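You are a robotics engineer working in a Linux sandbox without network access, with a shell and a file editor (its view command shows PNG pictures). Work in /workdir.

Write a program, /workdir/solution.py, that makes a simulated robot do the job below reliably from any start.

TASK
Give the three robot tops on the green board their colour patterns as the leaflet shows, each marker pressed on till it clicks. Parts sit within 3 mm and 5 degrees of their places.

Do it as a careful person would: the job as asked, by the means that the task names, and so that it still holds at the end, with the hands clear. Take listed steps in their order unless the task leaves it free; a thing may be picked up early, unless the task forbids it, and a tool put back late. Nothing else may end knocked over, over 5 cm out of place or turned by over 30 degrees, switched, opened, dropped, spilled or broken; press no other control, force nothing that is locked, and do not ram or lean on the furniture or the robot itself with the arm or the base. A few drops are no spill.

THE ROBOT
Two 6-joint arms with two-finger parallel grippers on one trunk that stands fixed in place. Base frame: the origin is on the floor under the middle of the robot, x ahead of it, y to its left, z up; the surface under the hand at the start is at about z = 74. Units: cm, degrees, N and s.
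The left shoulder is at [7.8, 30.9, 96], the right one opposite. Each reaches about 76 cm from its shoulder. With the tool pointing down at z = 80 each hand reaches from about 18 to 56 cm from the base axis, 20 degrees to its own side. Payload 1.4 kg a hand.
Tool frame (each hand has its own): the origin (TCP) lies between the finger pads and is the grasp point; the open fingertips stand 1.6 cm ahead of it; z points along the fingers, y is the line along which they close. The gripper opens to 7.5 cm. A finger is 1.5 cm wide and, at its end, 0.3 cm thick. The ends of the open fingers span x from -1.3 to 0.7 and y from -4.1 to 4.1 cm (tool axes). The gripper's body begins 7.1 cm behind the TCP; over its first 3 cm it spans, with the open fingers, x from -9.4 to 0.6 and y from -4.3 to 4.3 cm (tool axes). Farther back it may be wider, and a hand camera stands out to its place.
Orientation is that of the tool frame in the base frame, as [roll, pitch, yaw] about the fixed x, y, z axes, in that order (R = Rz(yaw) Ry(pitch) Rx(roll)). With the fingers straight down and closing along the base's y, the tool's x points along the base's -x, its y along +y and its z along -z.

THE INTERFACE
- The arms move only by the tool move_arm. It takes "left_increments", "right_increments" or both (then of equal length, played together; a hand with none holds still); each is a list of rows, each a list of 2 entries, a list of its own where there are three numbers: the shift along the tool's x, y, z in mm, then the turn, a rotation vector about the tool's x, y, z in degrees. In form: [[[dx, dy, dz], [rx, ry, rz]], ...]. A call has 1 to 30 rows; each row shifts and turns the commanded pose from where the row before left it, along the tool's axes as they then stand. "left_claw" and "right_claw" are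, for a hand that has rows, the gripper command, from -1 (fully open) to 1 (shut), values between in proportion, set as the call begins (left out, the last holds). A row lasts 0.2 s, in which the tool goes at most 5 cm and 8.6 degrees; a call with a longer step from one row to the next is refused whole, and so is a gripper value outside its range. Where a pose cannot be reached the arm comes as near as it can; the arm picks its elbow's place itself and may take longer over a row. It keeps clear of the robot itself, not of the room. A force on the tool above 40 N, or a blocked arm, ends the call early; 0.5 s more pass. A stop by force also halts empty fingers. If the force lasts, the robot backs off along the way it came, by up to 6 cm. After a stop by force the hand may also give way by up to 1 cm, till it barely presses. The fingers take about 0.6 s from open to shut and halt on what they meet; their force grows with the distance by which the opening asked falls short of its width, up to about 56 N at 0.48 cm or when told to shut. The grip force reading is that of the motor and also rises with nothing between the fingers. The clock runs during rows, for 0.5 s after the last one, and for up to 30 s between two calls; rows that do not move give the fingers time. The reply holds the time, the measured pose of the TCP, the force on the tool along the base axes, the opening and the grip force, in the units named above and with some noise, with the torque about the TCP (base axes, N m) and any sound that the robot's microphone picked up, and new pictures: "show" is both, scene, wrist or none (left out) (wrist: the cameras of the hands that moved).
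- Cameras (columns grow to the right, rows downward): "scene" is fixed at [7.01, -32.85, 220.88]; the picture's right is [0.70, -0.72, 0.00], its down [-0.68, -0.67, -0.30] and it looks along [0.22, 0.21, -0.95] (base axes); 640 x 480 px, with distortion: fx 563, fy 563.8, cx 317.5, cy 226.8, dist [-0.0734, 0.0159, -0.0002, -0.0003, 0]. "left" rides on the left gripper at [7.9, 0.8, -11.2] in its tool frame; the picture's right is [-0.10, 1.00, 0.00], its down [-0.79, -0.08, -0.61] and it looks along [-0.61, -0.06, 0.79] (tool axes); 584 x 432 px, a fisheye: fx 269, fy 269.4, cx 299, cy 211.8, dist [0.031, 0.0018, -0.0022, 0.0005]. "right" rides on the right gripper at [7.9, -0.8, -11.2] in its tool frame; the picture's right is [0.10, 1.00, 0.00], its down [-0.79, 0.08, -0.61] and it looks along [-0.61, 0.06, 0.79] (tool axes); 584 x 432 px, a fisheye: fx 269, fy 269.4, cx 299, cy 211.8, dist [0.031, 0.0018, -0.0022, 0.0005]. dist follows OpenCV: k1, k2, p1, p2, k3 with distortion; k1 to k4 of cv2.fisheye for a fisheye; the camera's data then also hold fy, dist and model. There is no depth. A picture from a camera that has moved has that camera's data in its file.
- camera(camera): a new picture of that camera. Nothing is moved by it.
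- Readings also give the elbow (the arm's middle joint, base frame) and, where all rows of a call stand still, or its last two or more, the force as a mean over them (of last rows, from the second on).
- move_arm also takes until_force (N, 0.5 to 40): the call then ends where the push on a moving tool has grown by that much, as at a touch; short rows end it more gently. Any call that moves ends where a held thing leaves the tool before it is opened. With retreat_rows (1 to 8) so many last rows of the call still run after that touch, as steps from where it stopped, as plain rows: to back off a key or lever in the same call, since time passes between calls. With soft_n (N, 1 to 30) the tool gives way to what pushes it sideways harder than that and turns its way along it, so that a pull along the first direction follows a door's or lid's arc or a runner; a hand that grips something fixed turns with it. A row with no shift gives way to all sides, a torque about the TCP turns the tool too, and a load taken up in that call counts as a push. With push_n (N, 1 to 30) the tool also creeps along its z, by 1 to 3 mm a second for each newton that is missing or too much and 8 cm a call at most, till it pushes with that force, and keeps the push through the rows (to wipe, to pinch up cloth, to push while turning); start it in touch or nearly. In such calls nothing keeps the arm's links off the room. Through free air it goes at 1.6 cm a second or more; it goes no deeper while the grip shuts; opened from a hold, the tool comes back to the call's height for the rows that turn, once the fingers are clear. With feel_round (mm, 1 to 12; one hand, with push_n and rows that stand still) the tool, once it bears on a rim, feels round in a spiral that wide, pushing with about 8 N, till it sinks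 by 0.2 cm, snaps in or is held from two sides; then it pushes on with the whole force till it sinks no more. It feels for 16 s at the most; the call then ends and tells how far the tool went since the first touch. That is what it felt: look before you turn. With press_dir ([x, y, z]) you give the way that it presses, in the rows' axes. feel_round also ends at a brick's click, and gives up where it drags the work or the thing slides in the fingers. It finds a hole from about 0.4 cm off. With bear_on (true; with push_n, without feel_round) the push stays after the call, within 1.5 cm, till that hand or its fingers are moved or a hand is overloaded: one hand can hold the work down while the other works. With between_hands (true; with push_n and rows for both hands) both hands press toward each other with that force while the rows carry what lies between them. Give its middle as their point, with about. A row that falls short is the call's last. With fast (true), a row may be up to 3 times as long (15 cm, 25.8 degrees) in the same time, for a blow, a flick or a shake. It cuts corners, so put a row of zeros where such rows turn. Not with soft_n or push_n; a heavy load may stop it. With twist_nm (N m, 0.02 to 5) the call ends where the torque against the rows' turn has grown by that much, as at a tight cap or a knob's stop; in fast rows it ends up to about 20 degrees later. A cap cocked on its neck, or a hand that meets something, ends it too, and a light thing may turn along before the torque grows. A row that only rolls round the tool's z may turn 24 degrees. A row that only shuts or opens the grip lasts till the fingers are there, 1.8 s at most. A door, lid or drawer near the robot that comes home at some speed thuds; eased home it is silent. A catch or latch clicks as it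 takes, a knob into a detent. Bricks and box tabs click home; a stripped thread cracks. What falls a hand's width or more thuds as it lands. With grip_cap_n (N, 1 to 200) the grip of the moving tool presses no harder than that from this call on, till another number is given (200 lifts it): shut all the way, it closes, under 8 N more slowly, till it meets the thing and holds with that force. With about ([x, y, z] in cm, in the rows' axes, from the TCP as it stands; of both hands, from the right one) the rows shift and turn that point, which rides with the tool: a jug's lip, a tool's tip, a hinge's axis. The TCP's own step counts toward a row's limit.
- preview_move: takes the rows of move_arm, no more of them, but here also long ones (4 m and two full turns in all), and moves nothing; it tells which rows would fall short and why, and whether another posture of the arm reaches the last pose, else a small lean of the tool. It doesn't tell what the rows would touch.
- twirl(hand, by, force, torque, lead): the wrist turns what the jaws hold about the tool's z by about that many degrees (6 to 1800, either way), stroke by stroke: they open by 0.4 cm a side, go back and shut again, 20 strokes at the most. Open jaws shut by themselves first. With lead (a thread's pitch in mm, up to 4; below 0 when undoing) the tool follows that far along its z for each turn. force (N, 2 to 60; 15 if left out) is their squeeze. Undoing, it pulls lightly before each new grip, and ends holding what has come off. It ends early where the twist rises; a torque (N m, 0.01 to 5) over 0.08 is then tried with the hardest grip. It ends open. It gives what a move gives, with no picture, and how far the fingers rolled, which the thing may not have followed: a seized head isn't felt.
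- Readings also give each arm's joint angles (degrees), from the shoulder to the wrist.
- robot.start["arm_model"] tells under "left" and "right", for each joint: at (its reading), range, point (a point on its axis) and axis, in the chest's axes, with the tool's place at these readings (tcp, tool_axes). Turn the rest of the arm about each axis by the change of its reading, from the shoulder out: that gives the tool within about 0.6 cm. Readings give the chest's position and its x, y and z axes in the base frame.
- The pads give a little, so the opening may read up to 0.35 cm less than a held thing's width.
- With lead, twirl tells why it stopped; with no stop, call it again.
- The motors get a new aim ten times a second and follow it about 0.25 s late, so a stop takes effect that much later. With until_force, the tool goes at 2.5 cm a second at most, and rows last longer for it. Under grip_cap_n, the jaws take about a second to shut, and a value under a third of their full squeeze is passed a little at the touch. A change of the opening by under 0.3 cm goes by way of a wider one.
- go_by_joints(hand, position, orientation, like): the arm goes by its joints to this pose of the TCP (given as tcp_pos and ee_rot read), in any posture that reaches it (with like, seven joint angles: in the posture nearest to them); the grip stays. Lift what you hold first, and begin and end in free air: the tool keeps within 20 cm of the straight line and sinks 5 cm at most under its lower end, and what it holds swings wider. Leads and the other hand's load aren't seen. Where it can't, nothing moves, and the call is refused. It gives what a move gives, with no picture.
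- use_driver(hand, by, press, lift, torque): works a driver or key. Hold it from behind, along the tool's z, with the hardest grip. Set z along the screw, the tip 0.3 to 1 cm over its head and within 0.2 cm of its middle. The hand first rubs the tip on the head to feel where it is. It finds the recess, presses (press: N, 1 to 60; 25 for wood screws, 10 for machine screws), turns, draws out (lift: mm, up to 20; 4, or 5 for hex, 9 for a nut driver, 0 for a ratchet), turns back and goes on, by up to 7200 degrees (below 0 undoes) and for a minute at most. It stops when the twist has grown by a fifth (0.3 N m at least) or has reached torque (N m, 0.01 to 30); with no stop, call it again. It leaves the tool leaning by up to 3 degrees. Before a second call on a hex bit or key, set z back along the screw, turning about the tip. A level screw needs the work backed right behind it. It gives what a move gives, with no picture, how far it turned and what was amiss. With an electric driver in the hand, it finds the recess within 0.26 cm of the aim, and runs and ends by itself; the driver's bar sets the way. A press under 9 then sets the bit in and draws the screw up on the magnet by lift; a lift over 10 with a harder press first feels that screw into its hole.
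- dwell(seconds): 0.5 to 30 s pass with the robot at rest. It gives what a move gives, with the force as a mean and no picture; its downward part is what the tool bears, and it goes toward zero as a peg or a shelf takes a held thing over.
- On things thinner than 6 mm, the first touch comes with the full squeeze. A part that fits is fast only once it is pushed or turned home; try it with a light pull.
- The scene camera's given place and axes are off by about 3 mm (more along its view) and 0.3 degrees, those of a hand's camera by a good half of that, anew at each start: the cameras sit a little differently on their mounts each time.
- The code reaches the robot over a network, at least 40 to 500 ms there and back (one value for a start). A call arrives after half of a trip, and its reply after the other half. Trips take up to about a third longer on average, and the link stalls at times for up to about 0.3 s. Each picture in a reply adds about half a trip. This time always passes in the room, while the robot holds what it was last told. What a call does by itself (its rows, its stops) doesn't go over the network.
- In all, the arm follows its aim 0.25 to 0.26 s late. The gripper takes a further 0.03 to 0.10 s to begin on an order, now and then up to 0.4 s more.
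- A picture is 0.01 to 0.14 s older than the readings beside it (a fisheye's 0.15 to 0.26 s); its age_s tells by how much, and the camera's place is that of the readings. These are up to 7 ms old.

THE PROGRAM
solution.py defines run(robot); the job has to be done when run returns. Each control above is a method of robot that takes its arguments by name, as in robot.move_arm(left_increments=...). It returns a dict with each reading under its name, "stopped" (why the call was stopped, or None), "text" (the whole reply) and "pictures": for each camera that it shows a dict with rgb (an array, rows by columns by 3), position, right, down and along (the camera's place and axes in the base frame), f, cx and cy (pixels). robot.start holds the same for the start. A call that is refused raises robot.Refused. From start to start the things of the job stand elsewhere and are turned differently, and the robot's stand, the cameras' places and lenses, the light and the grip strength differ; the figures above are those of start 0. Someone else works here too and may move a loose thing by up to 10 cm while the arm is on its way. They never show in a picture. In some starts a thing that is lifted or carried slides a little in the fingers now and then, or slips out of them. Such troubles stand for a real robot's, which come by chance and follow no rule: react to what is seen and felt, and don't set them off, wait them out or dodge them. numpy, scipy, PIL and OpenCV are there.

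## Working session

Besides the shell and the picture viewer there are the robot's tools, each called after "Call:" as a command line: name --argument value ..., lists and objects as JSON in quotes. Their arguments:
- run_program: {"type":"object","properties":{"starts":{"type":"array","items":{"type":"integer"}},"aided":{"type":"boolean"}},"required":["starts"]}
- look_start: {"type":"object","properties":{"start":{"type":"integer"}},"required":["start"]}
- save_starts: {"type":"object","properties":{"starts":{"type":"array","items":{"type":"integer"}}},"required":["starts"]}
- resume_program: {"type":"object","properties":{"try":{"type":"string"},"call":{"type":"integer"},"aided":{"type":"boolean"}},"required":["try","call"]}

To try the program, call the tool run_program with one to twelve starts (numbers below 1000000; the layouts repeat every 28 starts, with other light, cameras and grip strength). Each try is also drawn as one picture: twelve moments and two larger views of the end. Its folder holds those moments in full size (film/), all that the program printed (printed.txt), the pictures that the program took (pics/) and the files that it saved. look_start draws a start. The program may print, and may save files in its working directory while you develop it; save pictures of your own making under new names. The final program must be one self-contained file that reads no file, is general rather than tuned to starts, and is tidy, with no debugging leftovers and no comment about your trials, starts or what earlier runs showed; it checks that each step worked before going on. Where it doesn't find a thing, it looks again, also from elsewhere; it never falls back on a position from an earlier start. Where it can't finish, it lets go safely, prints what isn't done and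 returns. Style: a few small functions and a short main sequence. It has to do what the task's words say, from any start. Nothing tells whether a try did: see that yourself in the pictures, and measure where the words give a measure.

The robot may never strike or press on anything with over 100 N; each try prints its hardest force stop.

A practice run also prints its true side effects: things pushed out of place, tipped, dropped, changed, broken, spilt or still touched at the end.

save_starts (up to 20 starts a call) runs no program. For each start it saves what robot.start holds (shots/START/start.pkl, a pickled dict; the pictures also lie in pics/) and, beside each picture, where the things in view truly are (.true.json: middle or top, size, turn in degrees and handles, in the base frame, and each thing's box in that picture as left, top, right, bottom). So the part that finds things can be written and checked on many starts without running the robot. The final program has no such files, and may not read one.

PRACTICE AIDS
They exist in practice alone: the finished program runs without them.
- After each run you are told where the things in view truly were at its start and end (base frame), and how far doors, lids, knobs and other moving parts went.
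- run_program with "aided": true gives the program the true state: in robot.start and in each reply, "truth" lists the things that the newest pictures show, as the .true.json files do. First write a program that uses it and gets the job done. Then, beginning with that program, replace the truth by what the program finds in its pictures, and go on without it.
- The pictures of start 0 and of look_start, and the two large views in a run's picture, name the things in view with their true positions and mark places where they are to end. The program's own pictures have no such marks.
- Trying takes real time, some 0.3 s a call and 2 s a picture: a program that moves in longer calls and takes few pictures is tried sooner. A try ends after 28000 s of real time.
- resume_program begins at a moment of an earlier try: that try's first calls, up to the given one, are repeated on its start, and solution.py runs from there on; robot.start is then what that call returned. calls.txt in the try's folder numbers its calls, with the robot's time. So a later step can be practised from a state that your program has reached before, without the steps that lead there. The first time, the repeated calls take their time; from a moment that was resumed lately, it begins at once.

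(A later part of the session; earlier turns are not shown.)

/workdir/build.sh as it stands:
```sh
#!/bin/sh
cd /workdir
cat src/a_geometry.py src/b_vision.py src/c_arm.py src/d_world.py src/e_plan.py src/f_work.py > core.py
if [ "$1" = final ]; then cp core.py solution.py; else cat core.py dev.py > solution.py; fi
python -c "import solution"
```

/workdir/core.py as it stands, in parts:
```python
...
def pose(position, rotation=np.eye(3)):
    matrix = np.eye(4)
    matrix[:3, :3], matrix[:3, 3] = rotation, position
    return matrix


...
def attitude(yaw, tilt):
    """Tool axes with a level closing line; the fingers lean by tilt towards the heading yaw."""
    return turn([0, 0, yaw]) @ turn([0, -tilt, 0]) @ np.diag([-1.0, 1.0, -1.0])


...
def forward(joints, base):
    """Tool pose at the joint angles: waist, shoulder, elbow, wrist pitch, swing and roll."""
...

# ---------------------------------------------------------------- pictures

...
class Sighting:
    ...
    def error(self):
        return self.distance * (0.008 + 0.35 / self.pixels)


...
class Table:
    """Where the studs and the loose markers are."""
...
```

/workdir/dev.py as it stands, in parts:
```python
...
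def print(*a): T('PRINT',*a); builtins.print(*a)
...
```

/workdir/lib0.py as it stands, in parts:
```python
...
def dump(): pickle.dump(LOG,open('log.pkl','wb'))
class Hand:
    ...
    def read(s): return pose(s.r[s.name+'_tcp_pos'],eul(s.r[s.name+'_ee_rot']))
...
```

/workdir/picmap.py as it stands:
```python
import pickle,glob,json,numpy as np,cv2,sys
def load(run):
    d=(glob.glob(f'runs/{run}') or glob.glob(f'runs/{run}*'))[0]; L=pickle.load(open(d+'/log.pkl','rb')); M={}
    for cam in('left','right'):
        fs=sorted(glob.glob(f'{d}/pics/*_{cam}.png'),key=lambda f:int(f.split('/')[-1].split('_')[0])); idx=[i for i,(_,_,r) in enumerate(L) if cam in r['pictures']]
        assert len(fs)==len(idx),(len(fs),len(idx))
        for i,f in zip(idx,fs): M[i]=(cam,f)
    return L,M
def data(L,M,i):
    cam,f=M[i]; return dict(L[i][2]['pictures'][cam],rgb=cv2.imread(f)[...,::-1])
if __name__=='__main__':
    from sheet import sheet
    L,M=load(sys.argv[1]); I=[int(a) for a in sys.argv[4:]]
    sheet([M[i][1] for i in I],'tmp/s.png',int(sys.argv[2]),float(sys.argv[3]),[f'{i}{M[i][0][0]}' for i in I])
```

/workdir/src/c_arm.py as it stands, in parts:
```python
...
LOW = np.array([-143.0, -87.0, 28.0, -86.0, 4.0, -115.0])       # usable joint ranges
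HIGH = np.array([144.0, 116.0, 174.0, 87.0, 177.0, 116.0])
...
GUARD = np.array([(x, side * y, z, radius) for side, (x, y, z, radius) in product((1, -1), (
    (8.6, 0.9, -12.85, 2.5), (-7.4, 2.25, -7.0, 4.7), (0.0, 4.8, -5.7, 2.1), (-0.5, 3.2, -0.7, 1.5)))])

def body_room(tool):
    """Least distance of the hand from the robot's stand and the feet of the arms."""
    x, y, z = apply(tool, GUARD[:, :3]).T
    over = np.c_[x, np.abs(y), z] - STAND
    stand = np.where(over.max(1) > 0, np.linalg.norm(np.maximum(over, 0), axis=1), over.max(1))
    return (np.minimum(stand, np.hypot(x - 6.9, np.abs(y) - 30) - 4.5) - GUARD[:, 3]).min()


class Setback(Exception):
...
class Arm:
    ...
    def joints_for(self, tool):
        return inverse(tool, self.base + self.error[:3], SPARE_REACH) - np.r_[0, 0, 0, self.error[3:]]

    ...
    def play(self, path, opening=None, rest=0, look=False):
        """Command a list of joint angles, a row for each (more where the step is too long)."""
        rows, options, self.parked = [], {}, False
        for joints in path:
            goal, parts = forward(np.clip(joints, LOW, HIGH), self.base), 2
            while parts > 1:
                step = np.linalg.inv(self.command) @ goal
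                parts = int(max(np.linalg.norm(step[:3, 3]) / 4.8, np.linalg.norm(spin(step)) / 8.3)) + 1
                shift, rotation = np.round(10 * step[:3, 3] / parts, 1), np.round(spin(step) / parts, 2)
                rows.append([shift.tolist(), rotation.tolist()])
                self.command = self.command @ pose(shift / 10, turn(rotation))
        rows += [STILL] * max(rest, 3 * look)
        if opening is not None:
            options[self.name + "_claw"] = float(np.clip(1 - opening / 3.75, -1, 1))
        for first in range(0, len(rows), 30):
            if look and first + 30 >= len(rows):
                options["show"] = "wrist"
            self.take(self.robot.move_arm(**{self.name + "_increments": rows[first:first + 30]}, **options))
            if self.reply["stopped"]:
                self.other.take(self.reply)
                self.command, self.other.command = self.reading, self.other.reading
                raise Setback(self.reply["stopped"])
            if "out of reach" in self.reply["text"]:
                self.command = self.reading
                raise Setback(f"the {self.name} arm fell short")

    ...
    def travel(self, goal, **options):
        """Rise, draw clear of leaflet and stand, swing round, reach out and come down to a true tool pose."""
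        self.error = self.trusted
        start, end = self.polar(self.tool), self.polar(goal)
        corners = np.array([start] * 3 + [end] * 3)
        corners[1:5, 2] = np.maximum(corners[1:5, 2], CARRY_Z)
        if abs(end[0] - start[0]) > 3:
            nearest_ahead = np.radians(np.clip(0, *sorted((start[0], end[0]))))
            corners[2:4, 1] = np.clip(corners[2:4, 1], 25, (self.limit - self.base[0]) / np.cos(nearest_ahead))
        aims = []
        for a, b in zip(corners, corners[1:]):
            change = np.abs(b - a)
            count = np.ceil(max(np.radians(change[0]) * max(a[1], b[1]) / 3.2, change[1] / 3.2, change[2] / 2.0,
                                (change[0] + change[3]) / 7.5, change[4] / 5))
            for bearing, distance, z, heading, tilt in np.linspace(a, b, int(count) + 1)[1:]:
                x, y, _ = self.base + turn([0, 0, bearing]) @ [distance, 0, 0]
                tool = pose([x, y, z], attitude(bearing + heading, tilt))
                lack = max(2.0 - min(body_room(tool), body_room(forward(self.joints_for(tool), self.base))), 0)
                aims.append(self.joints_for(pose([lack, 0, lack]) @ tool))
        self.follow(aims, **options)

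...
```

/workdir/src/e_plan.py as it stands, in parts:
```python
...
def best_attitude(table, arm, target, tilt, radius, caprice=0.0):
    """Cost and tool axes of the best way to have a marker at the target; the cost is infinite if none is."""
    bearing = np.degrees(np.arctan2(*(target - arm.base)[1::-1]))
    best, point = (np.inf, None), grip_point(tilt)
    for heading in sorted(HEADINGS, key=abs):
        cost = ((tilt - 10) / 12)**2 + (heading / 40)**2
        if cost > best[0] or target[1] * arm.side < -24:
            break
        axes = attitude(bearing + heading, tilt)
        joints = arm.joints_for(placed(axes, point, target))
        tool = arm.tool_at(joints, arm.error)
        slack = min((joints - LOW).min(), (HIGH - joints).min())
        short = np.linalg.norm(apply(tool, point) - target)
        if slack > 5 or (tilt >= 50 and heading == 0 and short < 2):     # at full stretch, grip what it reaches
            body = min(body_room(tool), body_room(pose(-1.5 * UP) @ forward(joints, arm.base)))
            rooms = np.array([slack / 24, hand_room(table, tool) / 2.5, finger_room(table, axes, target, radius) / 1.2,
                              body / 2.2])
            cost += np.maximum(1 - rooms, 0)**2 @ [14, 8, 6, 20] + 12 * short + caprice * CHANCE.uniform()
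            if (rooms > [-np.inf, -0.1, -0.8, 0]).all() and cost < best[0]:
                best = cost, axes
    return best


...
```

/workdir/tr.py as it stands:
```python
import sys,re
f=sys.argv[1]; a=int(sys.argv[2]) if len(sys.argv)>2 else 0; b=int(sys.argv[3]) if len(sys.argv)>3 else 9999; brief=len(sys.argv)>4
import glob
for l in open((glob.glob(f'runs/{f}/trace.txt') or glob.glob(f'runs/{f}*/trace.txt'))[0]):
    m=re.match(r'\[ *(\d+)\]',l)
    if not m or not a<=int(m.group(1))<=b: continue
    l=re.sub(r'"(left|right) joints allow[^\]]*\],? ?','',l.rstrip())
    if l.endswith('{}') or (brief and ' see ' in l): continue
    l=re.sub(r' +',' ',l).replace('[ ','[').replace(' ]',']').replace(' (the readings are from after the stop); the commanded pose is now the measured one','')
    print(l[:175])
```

```bash
cd /workdir; python - <<'E'
s=open('src/c_arm.py').read()
s=s.replace("(-0.5, 3.2, -0.7, 1.5)","(-0.5, 3.2, -0.7, 2.2)")
s=s.replace('''    return (np.minimum(stand, np.hypot(x - 6.9, np.abs(y) - 30) - 4.5) - GUARD[:, 3]).min()

''','''    return (np.minimum(stand, np.hypot(x - 6.9, np.abs(y) - 30) - 4.2) - GUARD[:, 3]).min()


def kept_clear(tool, margin):
    """The pose, moved ahead or up as far as it takes to keep the hand off the robot."""
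    while body_room(tool) < margin:
        tool = max((pose(step) @ tool for step in ([0.15, 0, 0], [0, 0, 0.15])), key=body_room)
    return tool

''')
s=s.replace('''                tool = pose([x, y, z], attitude(bearing + heading, tilt))
                lack = max(2.0 - min(body_room(tool), body_room(forward(self.joints_for(tool), self.base))), 0)
                aims.append(self.joints_for(pose([lack, 0, lack]) @ tool))
''','''                aims.append(self.joints_for(kept_clear(pose([x, y, z], attitude(bearing + heading, tilt)), 2.5)))
''')
s=s.replace("goal, parts = forward(np.clip(joints, LOW, HIGH), self.base), 2","goal, parts = kept_clear(forward(np.clip(joints, LOW, HIGH), self.base), 0.5), 2")
open('src/c_arm.py','w').write(s)
s=open('src/e_plan.py').read()
s=s.replace("[-np.inf, -0.1, -0.8, 0]","[-np.inf, -0.1, -0.8, -0.1]").replace("@ [14, 8, 6, 20]","@ [14, 8, 6, 16]")
open('src/e_plan.py','w').write(s)
E
./build.sh;  (python plansim.py 7 8 13 > tmp/p1.txt &  python plansim.py 18 22 25 > tmp/p2.txt; wait); cat tmp/p1.txt tmp/p2.txt
```

```text
7 (39.5, 2) 15 5 s l-13 l20 l12 l12 l-13 l5 l12 r-4(12+6) r20 r20 r12 r20 r12 r12 r12
8 (39.5, -9) 16 12 s <l40(7) [68. 20.]>[40. 30.]> l12 l12 l12 l12 l-13(10+6) r-4 l20 r5 r-13 r12 r5 r20 r-13(6+6) r20 r12
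13 (39.5, -4) 15 6 s l12 l12 l-13(6+9) l12 l-13(6+5) r5 r25 r5 r25 r-13(8+4) r-13 r-4 r12 r12 r12
18 (39.5, 2) 15 6 s l12 l12 l12 l12 l-13(8+5) l-13(5+7) l-4 r12 l-4 r20 r-4 r-13(9+7) r12 r12 r-4
22 (39.5, -8) 15 6 s l-4 l12 l5 l12 l20 l12 r5 r5 r-4 r-13(7+4) r12 r12 r12 r-4 r12
25 (39.5, 1) 15 7 s l-4 l12 l12 l12 l-13 r-13(7+8) l20 r12 l-4 r5 r-4 r12 r5 r12 r12
```

Call:
run_program --starts '[18,7,8,13]' --aided true

```text
start 18: the program ran to its end; ended at 874 s after 326 calls; force stops 0; side effects: none; picture: runs/019_start18/film.png
truly, at the start (base frame, cm): team marker middle [26.5, -20.6, 74.5], turned 141.0 degrees; number marker middle [48.4, 46.3, 74.5], turned -167.0 degrees; number marker middle [43.3, -45.2, 74.5], turned 94.0 degrees; number marker middle [45.9, 35.7, 74.5], turned -171.0 degrees; number marker middle [18.2, -16.3, 74.5], turned -113.0 degrees; team marker middle [21.0, 1.5, 74.5], turned 144.0 degrees; number marker middle [25.5, 15.8, 74.5], turned -167.0 degrees; number marker middle [58.7, -41.6, 74.5], turned -58.0 degrees; number marker middle [35.6, 42.5, 74.5], turned 64.0 degrees; number marker middle [26.6, -8.0, 74.5], turned -161.0 degrees; team marker middle [55.4, 28.5, 74.5], turned -122.0 degrees; number marker middle [18.4, 22.4, 74.5], turned -64.0 degrees; number marker middle [23.7, -37.1, 74.5], turned -31.0 degrees; number marker middle [26.0, 28.5, 74.5], turned -143.0 degrees; number marker middle [51.2, -29.3, 74.5], turned 71.0 degrees; leaflet middle [69.5, -2.7, 87.3], turned -92.0 degrees
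truly, at the end (base frame, cm): team marker middle [39.8, -17.3, 76.4], turned 148.0 degrees; number marker middle [45.3, 15.8, 76.4], turned 152.0 degrees; number marker middle [36.3, -11.8, 76.4], turned 107.0 degrees; number marker middle [45.3, 22.8, 76.4], turned 171.0 degrees; number marker middle [45.3, -20.8, 76.4], turned -116.0 degrees; team marker middle [39.8, 1.0, 76.4], turned 65.0 degrees; number marker middle [45.3, -2.5, 76.4], turned 141.0 degrees; number marker middle [36.3, -4.5, 76.4], turned -6.0 degrees; number marker middle [36.3, 24.8, 76.4], turned 30.0 degrees; number marker middle [36.3, 6.5, 76.4], turned -178.0 degrees; team marker middle [39.8, 19.3, 76.4], turned -98.0 degrees; number marker middle [36.3, 13.8, 76.4], turned -39.0 degrees; number marker middle [36.3, -22.8, 76.4], turned 54.0 degrees; number marker middle [45.3, 4.5, 76.4], turned -100.0 degrees; number marker middle [45.3, -13.8, 76.4], turned 122.0 degrees
Setback: the hole was not found at the far left of the right top.
{'pick': 16, 'fit': 16, 'press': 42, 'let_go': 16, 'press_from_above': 1, 'set_down': 1} real 1228 pics 101

start 7: the program ran to its end; ended at 798 s after 313 calls; force stops 0; side effects: none; picture: runs/019_start7/film.png
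truly, at the start (base frame, cm): team marker middle [30.1, -37.3, 74.5], turned -160.0 degrees; number marker middle [35.7, 33.7, 74.5], turned -40.0 degrees; number marker middle [42.8, -36.7, 74.5], turned -19.0 degrees; number marker middle [52.4, 25.0, 74.5], turned 138.0 degrees; number marker middle [57.9, -38.7, 74.5], turned -66.0 degrees; team marker middle [25.0, -7.7, 74.5], turned 81.0 degrees; number marker middle [21.2, 19.5, 74.5], turned -6.0 degrees; number marker middle [52.7, -23.2, 74.5], turned -63.0 degrees; number marker middle [24.8, 3.3, 74.5], turned -125.0 degrees; number marker middle [21.4, 10.4, 74.5], turned -148.0 degrees; team marker middle [21.5, 28.9, 74.5], turned -156.0 degrees; number marker middle [53.4, -11.5, 74.5], turned -172.0 degrees; number marker middle [26.5, -46.0, 74.5], turned 139.0 degrees; number marker middle [24.6, 37.1, 74.5], turned 133.0 degrees; number marker middle [51.5, -47.8, 74.5], turned 34.0 degrees; leaflet middle [69.8, -8.7, 87.3], turned -99.0 degrees
truly, at the end (base frame, cm): team marker middle [39.8, -22.3, 76.4], turned -109.0 degrees; number marker middle [36.3, 19.8, 76.4], turned -66.0 degrees; number marker middle [36.3, -16.8, 76.4], turned -14.0 degrees; number marker middle [45.3, 17.8, 76.4], turned 127.0 degrees; number marker middle [45.3, -18.8, 76.4], turned -9.0 degrees; team marker middle [39.8, -4.0, 76.4], turned 48.0 degrees; number marker middle [36.3, 8.8, 76.4], turned -43.0 degrees; number marker middle [36.3, -9.5, 76.4], turned -36.0 degrees; number marker middle [45.3, -0.5, 76.4], turned -159.0 degrees; number marker middle [45.3, -7.5, 76.4], turned -36.0 degrees; team marker middle [39.8, 14.3, 76.4], turned 163.0 degrees; number marker middle [36.3, 1.5, 76.4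], turned -126.0 degrees; number marker middle [45.3, -25.8, 76.4], turned -146.0 degrees; number marker middle [45.3, 10.8, 76.4], turned 36.0 degrees; number marker middle [36.3, -27.8, 76.4], turned 90.0 degrees
Setback: the hole was not found at the near right of the left top.
{'pick': 16, 'fit': 16, 'press': 42, 'let_go': 16, 'press_from_above': 2, 'set_down': 1} real 1091 pics 97

start 8: the program ran to its end; ended at 662 s after 266 calls; force stops 0; side effects: none; picture: runs/019_start8/film.png
truly, at the start (base frame, cm): team marker middle [24.9, -25.9, 74.5], turned 49.0 degrees; number marker middle [49.5, 23.8, 74.5], turned -3.0 degrees; number marker middle [56.8, -46.7, 74.5], turned -174.0 degrees; number marker middle [46.3, 37.8, 74.5], turned -75.0 degrees; number marker middle [51.9, -15.7, 74.5], turned -75.0 degrees; team marker middle [22.8, -11.1, 74.5], turned -86.0 degrees; number marker middle [25.8, 2.4, 74.5], turned 37.0 degrees; number marker middle [42.9, -40.6, 74.5], turned 93.0 degrees; number marker middle [32.8, 37.9, 74.5], turned -63.0 degrees; number marker middle [21.5, -17.8, 74.5], turned -3.0 degrees; team marker middle [67.9, 19.9, 74.5], turned -112.0 degrees; number marker middle [18.8, 4.5, 74.5], turned -3.0 degrees; number marker middle [20.3, -40.0, 74.5], turned -9.0 degrees; number marker middle [32.8, 28.4, 74.5], turned -40.0 degrees; number marker middle [50.4, -50.6, 74.5], turned 74.0 degrees; leaflet middle [67.6, -11.6, 87.3], turned -92.0 degrees
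truly, at the end (base frame, cm): team marker middle [39.8, -27.3, 76.4], turned -8.0 degrees; number marker middle [45.3, -5.5, 76.4], turned -19.0 degrees; number marker middle [36.3, -21.8, 76.4], turned -161.0 degrees; number marker middle [45.3, 12.8, 76.4], turned -99.0 degrees; number marker middle [45.3, -23.8, 76.4], turned -63.0 degrees; team marker middle [39.8, -9.0, 76.4], turned -111.0 degrees; number marker middle [45.3, -12.5, 76.4], turned -8.0 degrees; number marker middle [36.3, -14.5, 76.4], turned 175.0 degrees; number marker middle [45.3, 5.8, 76.4], turned -112.0 degrees; number marker middle [36.3, -3.5, 76.4], turned 51.0 degrees; team marker middle [39.8, 9.3, 76.4], turned -131.0 degrees; number marker middle [36.3, 3.8, 76.4], turned 96.0 degrees; number marker middle [45.3, -30.8, 76.4], turned 35.0 degrees; number marker middle [36.3, 14.8, 76.4], turned -63.0 degrees; number marker middle [36.3, -32.8, 76.4], turned 134.0 degrees
Setback: the studs are not seen.
{'pick': 17, 'set_down': 2, 'let_go': 17, 'fit': 16, 'press': 26} real 894 pics 90

start 13: the program ran to its end; ended at 715 s after 298 calls; force stops 0; side effects: none; picture: runs/019_start13/film.png
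truly, at the start (base frame, cm): team marker middle [20.6, -13.6, 74.5], turned -156.0 degrees; number marker middle [26.3, 16.8, 74.5], turned 121.0 degrees; number marker middle [42.5, -37.9, 74.5], turned -121.0 degrees; number marker middle [31.4, 29.7, 74.5], turned 99.0 degrees; number marker middle [48.4, -45.8, 74.5], turned 88.0 degrees; team marker middle [27.6, -37.2, 74.5], turned -12.0 degrees; number marker middle [20.7, 25.6, 74.5], turned -101.0 degrees; number marker middle [18.8, -24.9, 74.5], turned 82.0 degrees; number marker middle [54.0, 34.6, 74.5], turned -172.0 degrees; number marker middle [55.0, -2.4, 74.5], turned -105.0 degrees; team marker middle [45.9, 41.0, 74.5], turned -160.0 degrees; number marker middle [23.6, 4.1, 74.5], turned -148.0 degrees; number marker middle [27.0, -22.7, 74.5], turned -108.0 degrees; number marker middle [20.4, 36.3, 74.5], turned 94.0 degrees; number marker middle [49.6, -34.5, 74.5], turned 10.0 degrees; leaflet middle [70.3, 2.9, 87.3], turned -86.0 degrees
truly, at the end (base frame, cm): team marker middle [39.8, -22.3, 76.4], turned -179.0 degrees; number marker middle [45.3, -0.5, 76.4], turned 90.0 degrees; number marker middle [36.3, -16.8, 76.4], turned -117.0 degrees; number marker middle [45.3, 17.8, 76.4], turned 93.0 degrees; number marker middle [36.3, -27.8, 76.4], turned 142.0 degrees; team marker middle [39.8, -4.0, 76.4], turned 65.0 degrees; number marker middle [36.3, 8.8, 76.4], turned 153.0 degrees; number marker middle [36.3, -9.5, 76.4], turned 88.0 degrees; number marker middle [36.3, 19.8, 76.4], turned 134.0 degrees; number marker middle [36.3, 1.5, 76.4], turned -59.0 degrees; team marker middle [39.8, 14.3, 76.4], turned 159.0 degrees; number marker middle [45.3, -7.5, 76.4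], turned 160.0 degrees; number marker middle [45.3, -18.8, 76.4], turned -101.0 degrees; number marker middle [45.3, 10.8, 76.4], turned -36.0 degrees; number marker middle [45.3, -25.8, 76.4], turned 61.0 degrees
Setback: the hole was not found at the near right of the middle top.
{'pick': 16, 'fit': 16, 'press': 39, 'let_go': 16, 'press_from_above': 2, 'set_down': 1} real 1003 pics 96
```

```bash
cd /workdir; for r in 019_start18 019_start7 019_start13 019_start8; do echo == $r; grep -n "PRINT\|press_from\|set_down" runs/$r/trace.txt; done
```

```text
== 019_start18
128:[109] press_from_above 
309:[257] PRINT Setback: the hole was not found at the far left of the right top.
310:[257] set_down 
== 019_start7
25:[ 27] press_from_above 
144:[122] PRINT Setback: the hole was not found at the near right of the left top.
145:[122] set_down 
232:[195] press_from_above 
== 019_start13
65:[ 59] press_from_above 
232:[191] PRINT Setback: the hole was not found at the near right of the middle top.
233:[191] set_down 
277:[229] press_from_above 
== 019_start8
11:[ 14] set_down 
260:[214] PRINT Setback: the studs are not seen.
261:[214] set_down 
```

View /workdir/runs/019_start18/film.png

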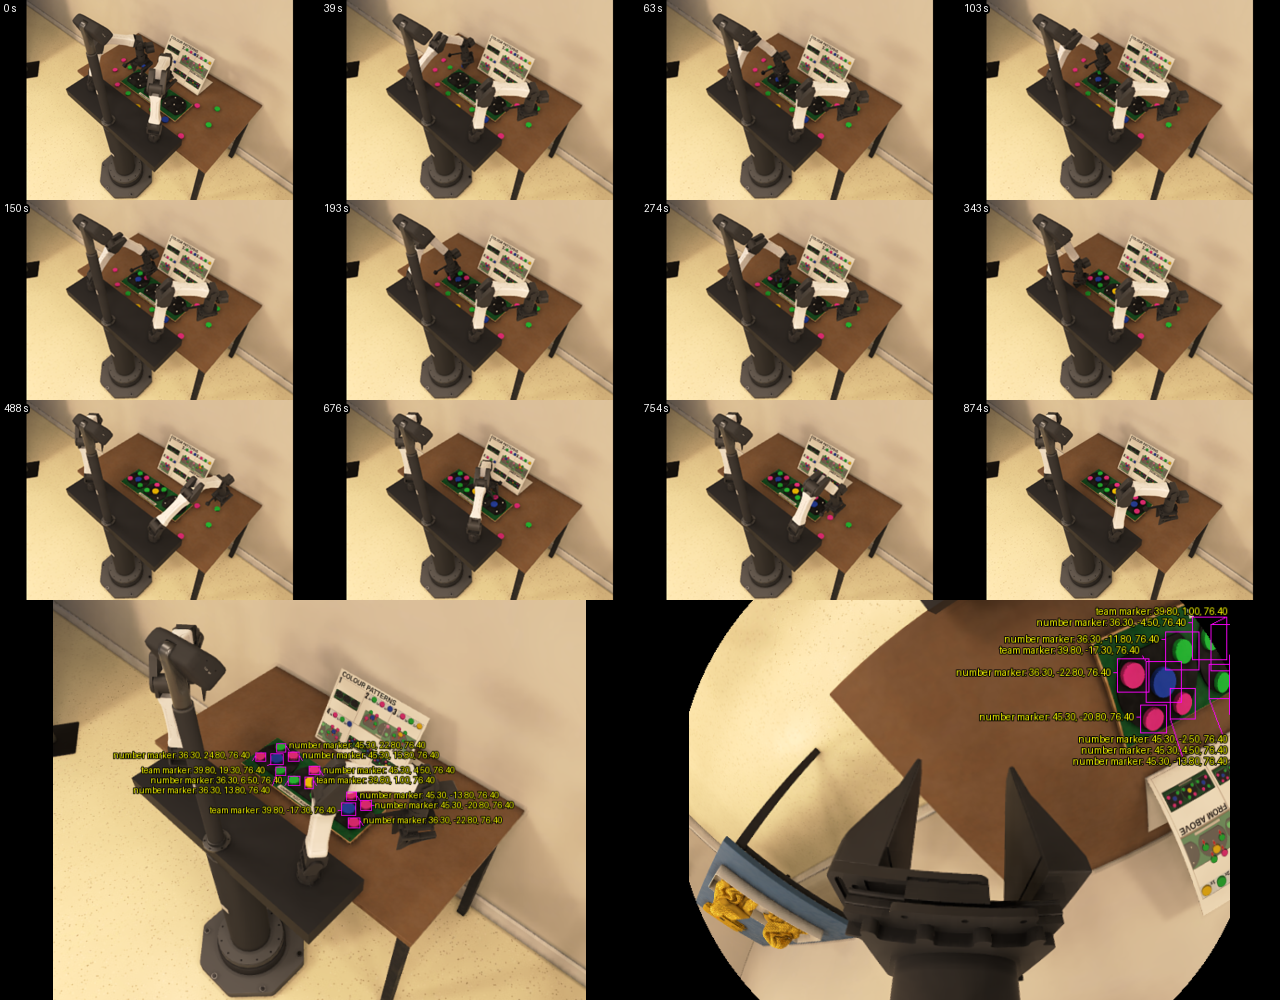

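```bash
cd /workdir; python tr.py 019_start18 215 262 | grep -v "appr free" | cut -c1-175
```

```text
[216] appr TOUCH z 76.70 miss [-0.11 0.07 0.26] F [-5.7, -2.23, 2.92]
[216] press [6]
[217] see r fix 12 shown 1 jump 0.10 w 4.84 held [0.15 -0.16 1.81] t -3.6 sc 0.990 off [-0.01 0.01 0.04] F [-2.51, -1.28, 1.57] true [39.8, -17.3, 76.5] 1
[217] press [11, 17]
[218] !! {'heard': 'snap'}
[218] let_go
[221] see r fix 15 shown 3 jump 0.08 w 6.42
[221] pick right pink [18.77 -16.42 74.48] tilt -13 t=581.8
[223] see r fix 12 shown 4 jump 0.22 w 5.86 m [18.76 -16.49 74.5] e 0.09 off [2.9 0.14 3.2] F [-2.43, -2.29, 1.52] true [18.2, -16.3, 74.5] 0
[225] appr TOUCH z 73.70 miss [0.06 -0.02 0.81] F [-0.59, -3.36, 9.25]
[225] ground 0.30
[227] see r fix 10 shown 2 jump 0.09 w 3.85 held [-0.26 0. 1.8] t -12.8 sc 0.990 off [18.91 -16.42 74.49] F [-2.18, -2.6, 2.4] true [18.3, -16.4, 74.5] 0
[227] fit far left of the right top [45.82 -13.8 76.4]
[229] see r fix 5 shown 0 jump 0.39 w 3.85 held [-0.12 -0.19 1.74] t -22.9 sc 0.990 off [-0.31 -0.36 1.99] F [-6.37, -4.27, 0.46] true [44.9, -14.0, 78.5] 1
[231] appr TOUCH z 76.70 miss [0.03 -0.09 -0.] F [-7.74, -5.87, 2.28]
[231] press [6]
[232] see r fix 6 shown 0 jump 0.15 w 3.85 held [-0.13 -0.18 1.73] t -22.9 sc 0.990 off [0.05 -0. 0.34] F [-1.44, -0.89, 3.65] true [45.3, -13.7, 76.7] 10
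[235] appr TOUCH z 76.70 miss [0.09 0.08 0.22] F [-8.09, -5.7, 2.77]
[235] press [6]
[236] see r fix 6 shown 0 jump 0.03 w 3.85 held [-0.04 -0.19 1.61] t -22.9 sc 0.980 off [0.04 0.01 0.49] F [-4.29, -3.11, 3.82] true [45.3, -13.7, 76.8] 11
[238] appr TOUCH z 76.70 miss [0.04 0.07 0.34] F [-5.18, -3.98, 1.74]
[238] press [6]
[239] see r fix 6 shown 0 jump 0.03 w 3.85 held [-0.01 -0.19 1.55] t -22.9 sc 0.975 off [0.02 0.06 0.64] F [0.65, -0.24, 1.64] true [45.3, -13.6, 76.8] 10
[244] appr TOUCH z 76.70 miss [-0.2 0.05 0.58] F [-6.78, -4.63, 2.92]
[244] press [6]
[245] see r fix 6 shown 0 jump 0.07 w 3.85 held [-0.01 -0.19 1.56] t -22.9 sc 0.977 off [-0.31 -0.08 0.93] F [1.21, 1.09, 4.11] true [44.9, -13.8, 77.1] 11
[247] appr TOUCH z 76.70 miss [-0.1 -0.04 0.62] F [-7.69, -5.44, 2.82]
[247] press [6]
[248] see r fix 6 shown 0 jump 0.06 w 3.85 held [-0.02 -0.19 1.57] t -22.9 sc 0.977 off [-0.13 -0.09 0.9] F [3.79, 3.06, 4.96] true [45.1, -13.8, 77.1] 12
[250] appr TOUCH z 76.70 miss [-0.06 0.01 0.48] F [-6.74, -4.69, 2.66]
[250] press [6]
[251] see r fix 7 shown 0 jump 0.14 w 3.85 held [-0.11 -0.18 1.71] t -22.9 sc 0.989 off [0.04 -0.35 0.81] F [-3.55, -2.24, 3.35] true [45.3, -14.1, 77.1] 10
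[253] appr TOUCH z 76.70 miss [-0.06 -0.04 0.37] F [-7.52, -5.42, 1.65]
[253] press [6]
[254] see r fix 7 shown 0 jump 0.03 w 3.85 held [-0.18 -0.18 1.82] t -22.9 sc 0.997 off [-0.05 -0.07 0.65] F [-1.39, -0.85, 2.85] true [45.2, -13.8, 77.1] 11
[256] appr TOUCH z 76.70 miss [-0. -0.02 0.35] F [-6.93, -4.82, 2.27]
[256] press [6]
[257] see r fix 6 shown 0 jump 0.03 w 3.85 held [-0.2 -0.18 1.85] t -22.9 sc 0.999 off [-0.13 -0.16 0.63] F [-7.24, -4.71, 3.82] true [45.1, -13.9, 77.1] 11
[257] PRINT Setback: the hole was not found at the far left of the right top.
[257] set_down
[259] see r fix 8 shown 2 jump 0.22 w 3.85 held [-0.31 -0.17 2.01] t -22.9 sc 1.000 off [40.57 -32.08 78.03] F [-5.47, -0.1, 0.8] true [39.8, -32.0, 78.3] 9
[260] appr TOUCH z 75.05 miss [0.02 -0.18 0.11] F [-4.95, 0.0, 1.34]
[260] let_go
```

```bash
cd /workdir; python tr.py 019_start7 78 126 | grep -v "appr free\|press " | cut -c1-175;  python tr.py 019_start13 150 194 | grep -v "appr free\|press " | cut -c1-175
```

```text
[80] appr TOUCH z 76.70 miss [-0.05 0.05 0.02] F [-4.25, 0.95, 1.22]
[81] see l fix 11 shown 1 jump 0.09 w 3.85 held [0.34 -0.05 1.35] t 12.0 sc 0.990 off [0.02 -0.01 0.19] F [-0.92, -0.25, 1.72] true [36.3, 19.8, 76.6] 0
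[82] !! {'heard': 'snap'}
[82] let_go
[85] see l fix 15 shown 4 jump 0.14 w 5.45
[85] pick left green [21.32 19.66 74.44] tilt -22 t=213.7
[87] see l fix 5 shown 2 jump 0.26 w 5.73 m [21.18 19.67 74.52] e 0.12 off [0.52 -0.43 2.99] F [-3.11, 1.51, 1.41] true [21.2, 19.5, 74.5] 0
[89] appr TOUCH z 73.72 miss [-0.12 0.03 0.53] F [-3.27, 0.1, 7.02]
[89] ground 0.02
[91] see l fix 5 shown 1 jump 0.11 w 3.87 held [-0.13 -0.04 1.29] t -21.8 sc 0.974 off [21.02 19.66 74.98] F [-2.46, 1.73, 2.61] true [21.2, 19.4, 74.5] 0
[91] fit near right of the left top [36.26 8.91 76.4]
[93] see l fix 14 shown 5 jump 0.28 w 3.87 held [-0.19 -0.03 1.41] t -21.8 sc 0.974 off [0.24 0.04 1.9] F [-5.42, 1.91, 1.08] true [36.5, 8.8, 78.1] 1
[95] appr TOUCH z 76.70 miss [0.04 -0. 0.01] F [-6.85, 2.54, 1.51]
[96] see l fix 12 shown 4 jump 0.04 w 3.87 held [-0.18 -0.02 1.38] t -21.8 sc 0.974 off [0.02 0.02 0.32] F [-1.57, -0.25, 2.01] true [36.3, 8.8, 76.5] 0
[98] appr TOUCH z 76.70 miss [0.08 0.12 0.62] F [-6.33, 2.87, 3.72]
[99] see l fix 12 shown 4 jump 0.02 w 3.87 held [-0.08 -0.01 1.24] t -21.8 sc 0.963 off [-0.02 0.06 0.52] F [-0.67, -0.63, 1.6] true [36.3, 8.8, 76.5] 1
[103] appr TOUCH z 76.70 miss [0.19 0.04 0.67] F [-5.29, 3.64, 4.34]
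[104] see l fix 13 shown 4 jump 0.08 w 3.87 held [-0.08 -0.01 1.23] t -21.8 sc 0.960 off [0.22 0.06 0.96] F [-2.72, 1.7, 4.16] true [36.6, 8.8, 77.0] 0
[107] appr TOUCH z 76.70 miss [-0.21 0.12 0.65] F [-6.01, 2.91, 3.83]
[108] see l fix 12 shown 4 jump 0.06 w 3.87 held [-0.09 -0. 1.24] t -21.8 sc 0.960 off [-0.2 0.07 0.94] F [-1.08, 0.63, 3.95] true [36.1, 8.8, 77.0] 1
[111] appr TOUCH z 76.70 miss [0.09 0.02 0.62] F [-5.85, 3.29, 3.04]
[112] see l fix 11 shown 3 jump 0.04 w 3.85 held [-0.07 -0.01 1.2] t -21.8 sc 0.960 off [0.09 0.04 0.97] F [-2.71, 1.21, 3.42] true [36.4, 8.8, 77.0] 0
[114] appr TOUCH z 76.70 miss [-0.17 0.09 0.69] F [-5.58, 3.56, 4.68]
[115] see l fix 12 shown 4 jump 0.01 w 3.85 held [-0.11 -0.01 1.24] t -21.8 sc 0.960 off [-0.21 0.08 0.94] F [-4.23, 2.2, 4.11] true [36.1, 8.8, 77.0] 1
[117] appr TOUCH z 76.70 miss [-0.02 0.13 0.63] F [-5.83, 3.04, 3.85]
[118] see l fix 11 shown 4 jump 0.07 w 3.85 held [-0.06 -0.01 1.18] t -21.8 sc 0.960 off [0.19 -0.06 1.04] F [-5.59, 2.64, 4.09] true [36.5, 8.7, 77.0] 1
[121] appr TOUCH z 76.70 miss [-0.18 0.14 0.74] F [-5.57, 3.35, 4.49]
[122] see l fix 11 shown 3 jump 0.04 w 3.85 held [-0.09 -0.01 1.24] t -21.8 sc 0.960 off [-0.28 0.17 0.96] F [-1.08, 0.8, 4.34] true [36.1, 9.0, 77.0] 1
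[122] PRINT Setback: the hole was not found at the near right of the left top.
[122] set_down
[124] see l fix 7 shown 2 jump 0.11 w 3.85 held [-0.07 -0.01 1.21] t -21.8 sc 0.960 off [25.16 16.17 78.2] F [-2.96, 2.18, 1.15] true [25.2, 15.9, 77.8] 8
[125] appr TOUCH z 74.70 miss [-0.16 0.05 0.39] F [-3.2, 2.02, 4.12]
[125] let_go
[151] see r fix 4 shown 0 jump 0.45 w 3.84 held [0.67 -0.13 1.15] t 25.0 sc 0.984 off [-0.44 -0.53 2.25] F [-3.47, -4.2, 0.73] true [35.9, 1.1, 78.7] 1
[153] appr TOUCH z 76.70 miss [-0.04 -0.04 -0.03] F [-3.93, -4.14, 0.97]
[154] !! {'heard': 'snap'}
[154] see r fix 5 shown 0 jump 0.10 w 3.84 held [0.54 -0.12 1.34] t 25.0 sc 0.984 off [-0.01 0.08 -0.05] F [-1.82, -2.58, 3.45] true [36.3, 1.5, 76.4] 0
[154] let_go
[157] see r fix 8 shown 1 jump 0.17 w 5.44
[157] pick right green [19.24 -26.06 74.5] tilt -13 t=376.2
[159] see r fix 14 shown 6 jump 0.87 w 5.83 m [19.32 -25.72 74.51] e 0.09 off [3.3 -0.24 3.29] F [-3.16, -1.38, 1.3] true [18.8, -24.9, 74.5] 0
[162] appr TOUCH z 73.71 miss [-0.24 -0.12 0.38] F [-1.08, -2.42, 9.95]
[162] ground -0.13
[165] see r fix 11 shown 3 jump 0.20 w 3.87 held [-0.1 -0. 1.38] t -13.0 sc 0.979 off [19.43 -25.64 74.33] F [-1.66, -2.01, 2.86] true [18.8, -25.1, 74.5] 0
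[165] fit near right of the middle top [36.56 -9.88 76.4]
[167] see r fix 12 shown 1 jump 0.34 w 3.87 held [0.1 -0.15 0.99] t -13.0 sc 0.976 off [-0.69 -0.03 2.25] F [-5.47, -3.85, 0.82] true [35.6, -9.4, 78.4] 1
[169] appr TOUCH z 76.70 miss [-0.18 0.02 0.52] F [-5.69, -4.0, 3.77]
[170] see r fix 11 shown 0 jump 0.03 w 3.87 held [0.1 -0.14 1.01] t -13.0 sc 0.976 off [-0.21 0. 0.84] F [-2.69, -2.44, 4.14] true [36.1, -9.4, 77.0] 1
[172] appr TOUCH z 76.70 miss [-0.17 0.06 0.4] F [-6.35, -4.5, 2.72]
[173] see r fix 12 shown 1 jump 0.00 w 3.87 held [0.02 -0.14 1.14] t -13.0 sc 0.986 off [-0.2 0.06 0.69] F [-5.05, -3.56, 4.27] true [36.1, -9.4, 77.0] 1
[175] appr TOUCH z 76.70 miss [-0.19 -0.13 0.33] F [-6.03, -4.54, 3.04]
[176] see r fix 12 shown 1 jump 0.04 w 3.87 held [-0.03 -0.13 1.21] t -13.0 sc 0.990 off [-0.21 -0.1 0.62] F [-2.11, -1.98, 4.61] true [36.1, -9.6, 77.0] 1
[178] appr TOUCH z 76.70 miss [-0.11 -0.08 0.34] F [-5.86, -3.7, 3.13]
[179] see r fix 12 shown 1 jump 0.02 w 3.87 held [0.03 -0.15 1.21] t -22.6 sc 0.990 off [-0.17 -0.12 0.62] F [-2.71, -2.2, 4.17] true [36.1, -9.5, 77.0] 1
[181] appr TOUCH z 76.70 miss [-0.01 -0.06 0.43] F [-7.48, -5.12, 2.54]
[182] see r fix 12 shown 1 jump 0.03 w 3.87 held [0.02 -0.15 1.22] t -22.6 sc 0.991 off [0.07 -0.3 0.69] F [-2.39, -2.17, 3.77] true [36.4, -9.7, 77.1] 10
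[184] appr TOUCH z 76.70 miss [-0.11 -0.03 0.4] F [-7.33, -5.34, 2.89]
[185] see r fix 12 shown 1 jump 0.02 w 3.87 held [-0.01 -0.15 1.27] t -22.6 sc 0.995 off [-0.32 -0.14 0.68] F [-2.31, -1.66, 3.72] true [36.0, -9.6, 77.1] 10
[187] appr TOUCH z 76.70 miss [-0.02 0.06 0.32] F [-5.38, -4.23, 1.95]
[188] see r fix 11 shown 0 jump 0.02 w 3.87 held [-0.06 -0.14 1.33] t -22.6 sc 0.998 off [-0.06 -0.01 0.56] F [-0.98, -1.22, 3.55] true [36.2, -9.5, 77.1] 10
[190] appr TOUCH z 76.70 miss [-0.02 0.04 0.3] F [-7.38, -5.06, 2.72]
[191] see r fix 12 shown 1 jump 0.03 w 3.87 held [-0.03 -0.14 1.29] t -22.6 sc 0.997 off [-0.35 0.02 0.64] F [-4.58, -3.61, 3.35] true [35.9, -9.4, 77.1] 10
[191] PRINT Setback: the hole was not found at the near right of the middle top.
[191] set_down
[193] see r fix 6 shown 0 jump 0.45 w 3.87 held [-0.12 -0.14 1.36] t -7.4 sc 0.998 off [25.15 -0.8 77.83] F [-2.91, -4.76, 0.65] true [25.0, -0.2, 78.0] 8
[194] appr TOUCH z 74.52 miss [-0.12 -0.03 0.13] F [-2.97, -5.33, 2.22]
[194] let_go
```

```bash
cd /workdir; cp core.py old/core_019.py; cat > replay.py <<'E'
"""python replay.py core_file run : replays a logged run through the program and stores what each observation knew"""
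import sys,pickle,copy,importlib.util,numpy as np
from picmap import load,data
spec=importlib.util.spec_from_file_location('core',sys.argv[1]); core=importlib.util.module_from_spec(spec); sys.modules['core']=core; spec.loader.exec_module(core)
class Fake:
    def __init__(s,run):
        s.L,s.M=load(run); s.i=0; s.start=s.reply(0)
    def reply(s,i):
        r=dict(s.L[i][2]); import cv2,glob
        if i==0:
            d=s.M[max(s.M)][1].rsplit('/',1)[0]
            r['pictures']={c:dict(r['pictures'][c],rgb=cv2.imread(f'{d}/000_{c}.png')[...,::-1]) for c in('left','right')}
        elif i in s.M: r['pictures']={s.M[i][0]:data(s.L,s.M,i)}
        return r
    def move_arm(s,**k):
        s.i+=1; old=s.L[s.i][1]
        assert old.keys()==k.keys(),(s.i,old.keys(),k.keys())
        return s.reply(s.i)
for run in sys.argv[2:]:
    core.CHANCE=np.random.default_rng(0); R=Fake(run); OUT=[]
    if not hasattr(core,'_obs'): core._obs=core.Table.observe
    def observe(t,arm):
        before=copy.deepcopy(arm.held); e0=arm.error.copy(); loose=[(m.colour,m.centre.copy(),m.error) for m in t.loose]
        shown=core._obs(t,arm)
        OUT.append(dict(i=R.i,arm=arm.name,before=before and vars(before),held=arm.held and dict(vars(arm.held)),tool=arm.tool,mount=arm.mount,fix=arm.fix,scale=dict(arm.scale),e0=e0,error=arm.error.copy(),joints=arm.joints,
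            board=t.board,filled=[s.filled for s in t.slots],loose=loose,truth=arm.reply.get('truth'),width=arm.width,caller=sys._getframe(2).f_code.co_name+'/'+sys._getframe(1).f_code.co_name))
        return shown
    core.Table.observe=observe
    core.run(R); print(run,R.i,len(R.L)-1,len(OUT)); pickle.dump(OUT,open(f'tmp/obs_{run}.pkl','wb'))
E
(python replay.py old/core_019.py 019_start18 019_start8 & python replay.py old/core_019.py 019_start7 019_start13; wait) 2>&1 | tail -20
```

```text
Setback: the hole was not found at the near right of the left top.
019_start7 313 313 92
Setback: the hole was not found at the near right of the middle top.
019_start13 298 298 91
Setback: the hole was not found at the far left of the right top.
019_start18 326 326 96
Setback: the studs are not seen.
019_start8 266 266 85
```

```bash
cd /workdir; python - <<'E'
from picmap import *
ims=[]
for run,I in (('019_start18',[227,229,232]),('019_start13',[165,176,179]),('019_start7',[81,91,96])):
    L,M=load(run); row=[]
    for i in I:
        im=cv2.imread(M[i][1])[130:330,200:400]; im=cv2.resize(np.clip(im.astype(float)*1.5,0,255).astype(np.uint8),None,fx=2,fy=2,interpolation=cv2.INTER_CUBIC); cv2.putText(im,f'{run} {i}',(5,15),0,.5,(255,255,255)); row.append(im)
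    ims.append(np.hstack(row))
cv2.imwrite('tmp/s.png',np.vstack(ims))
E
```

```text
(no output)
```

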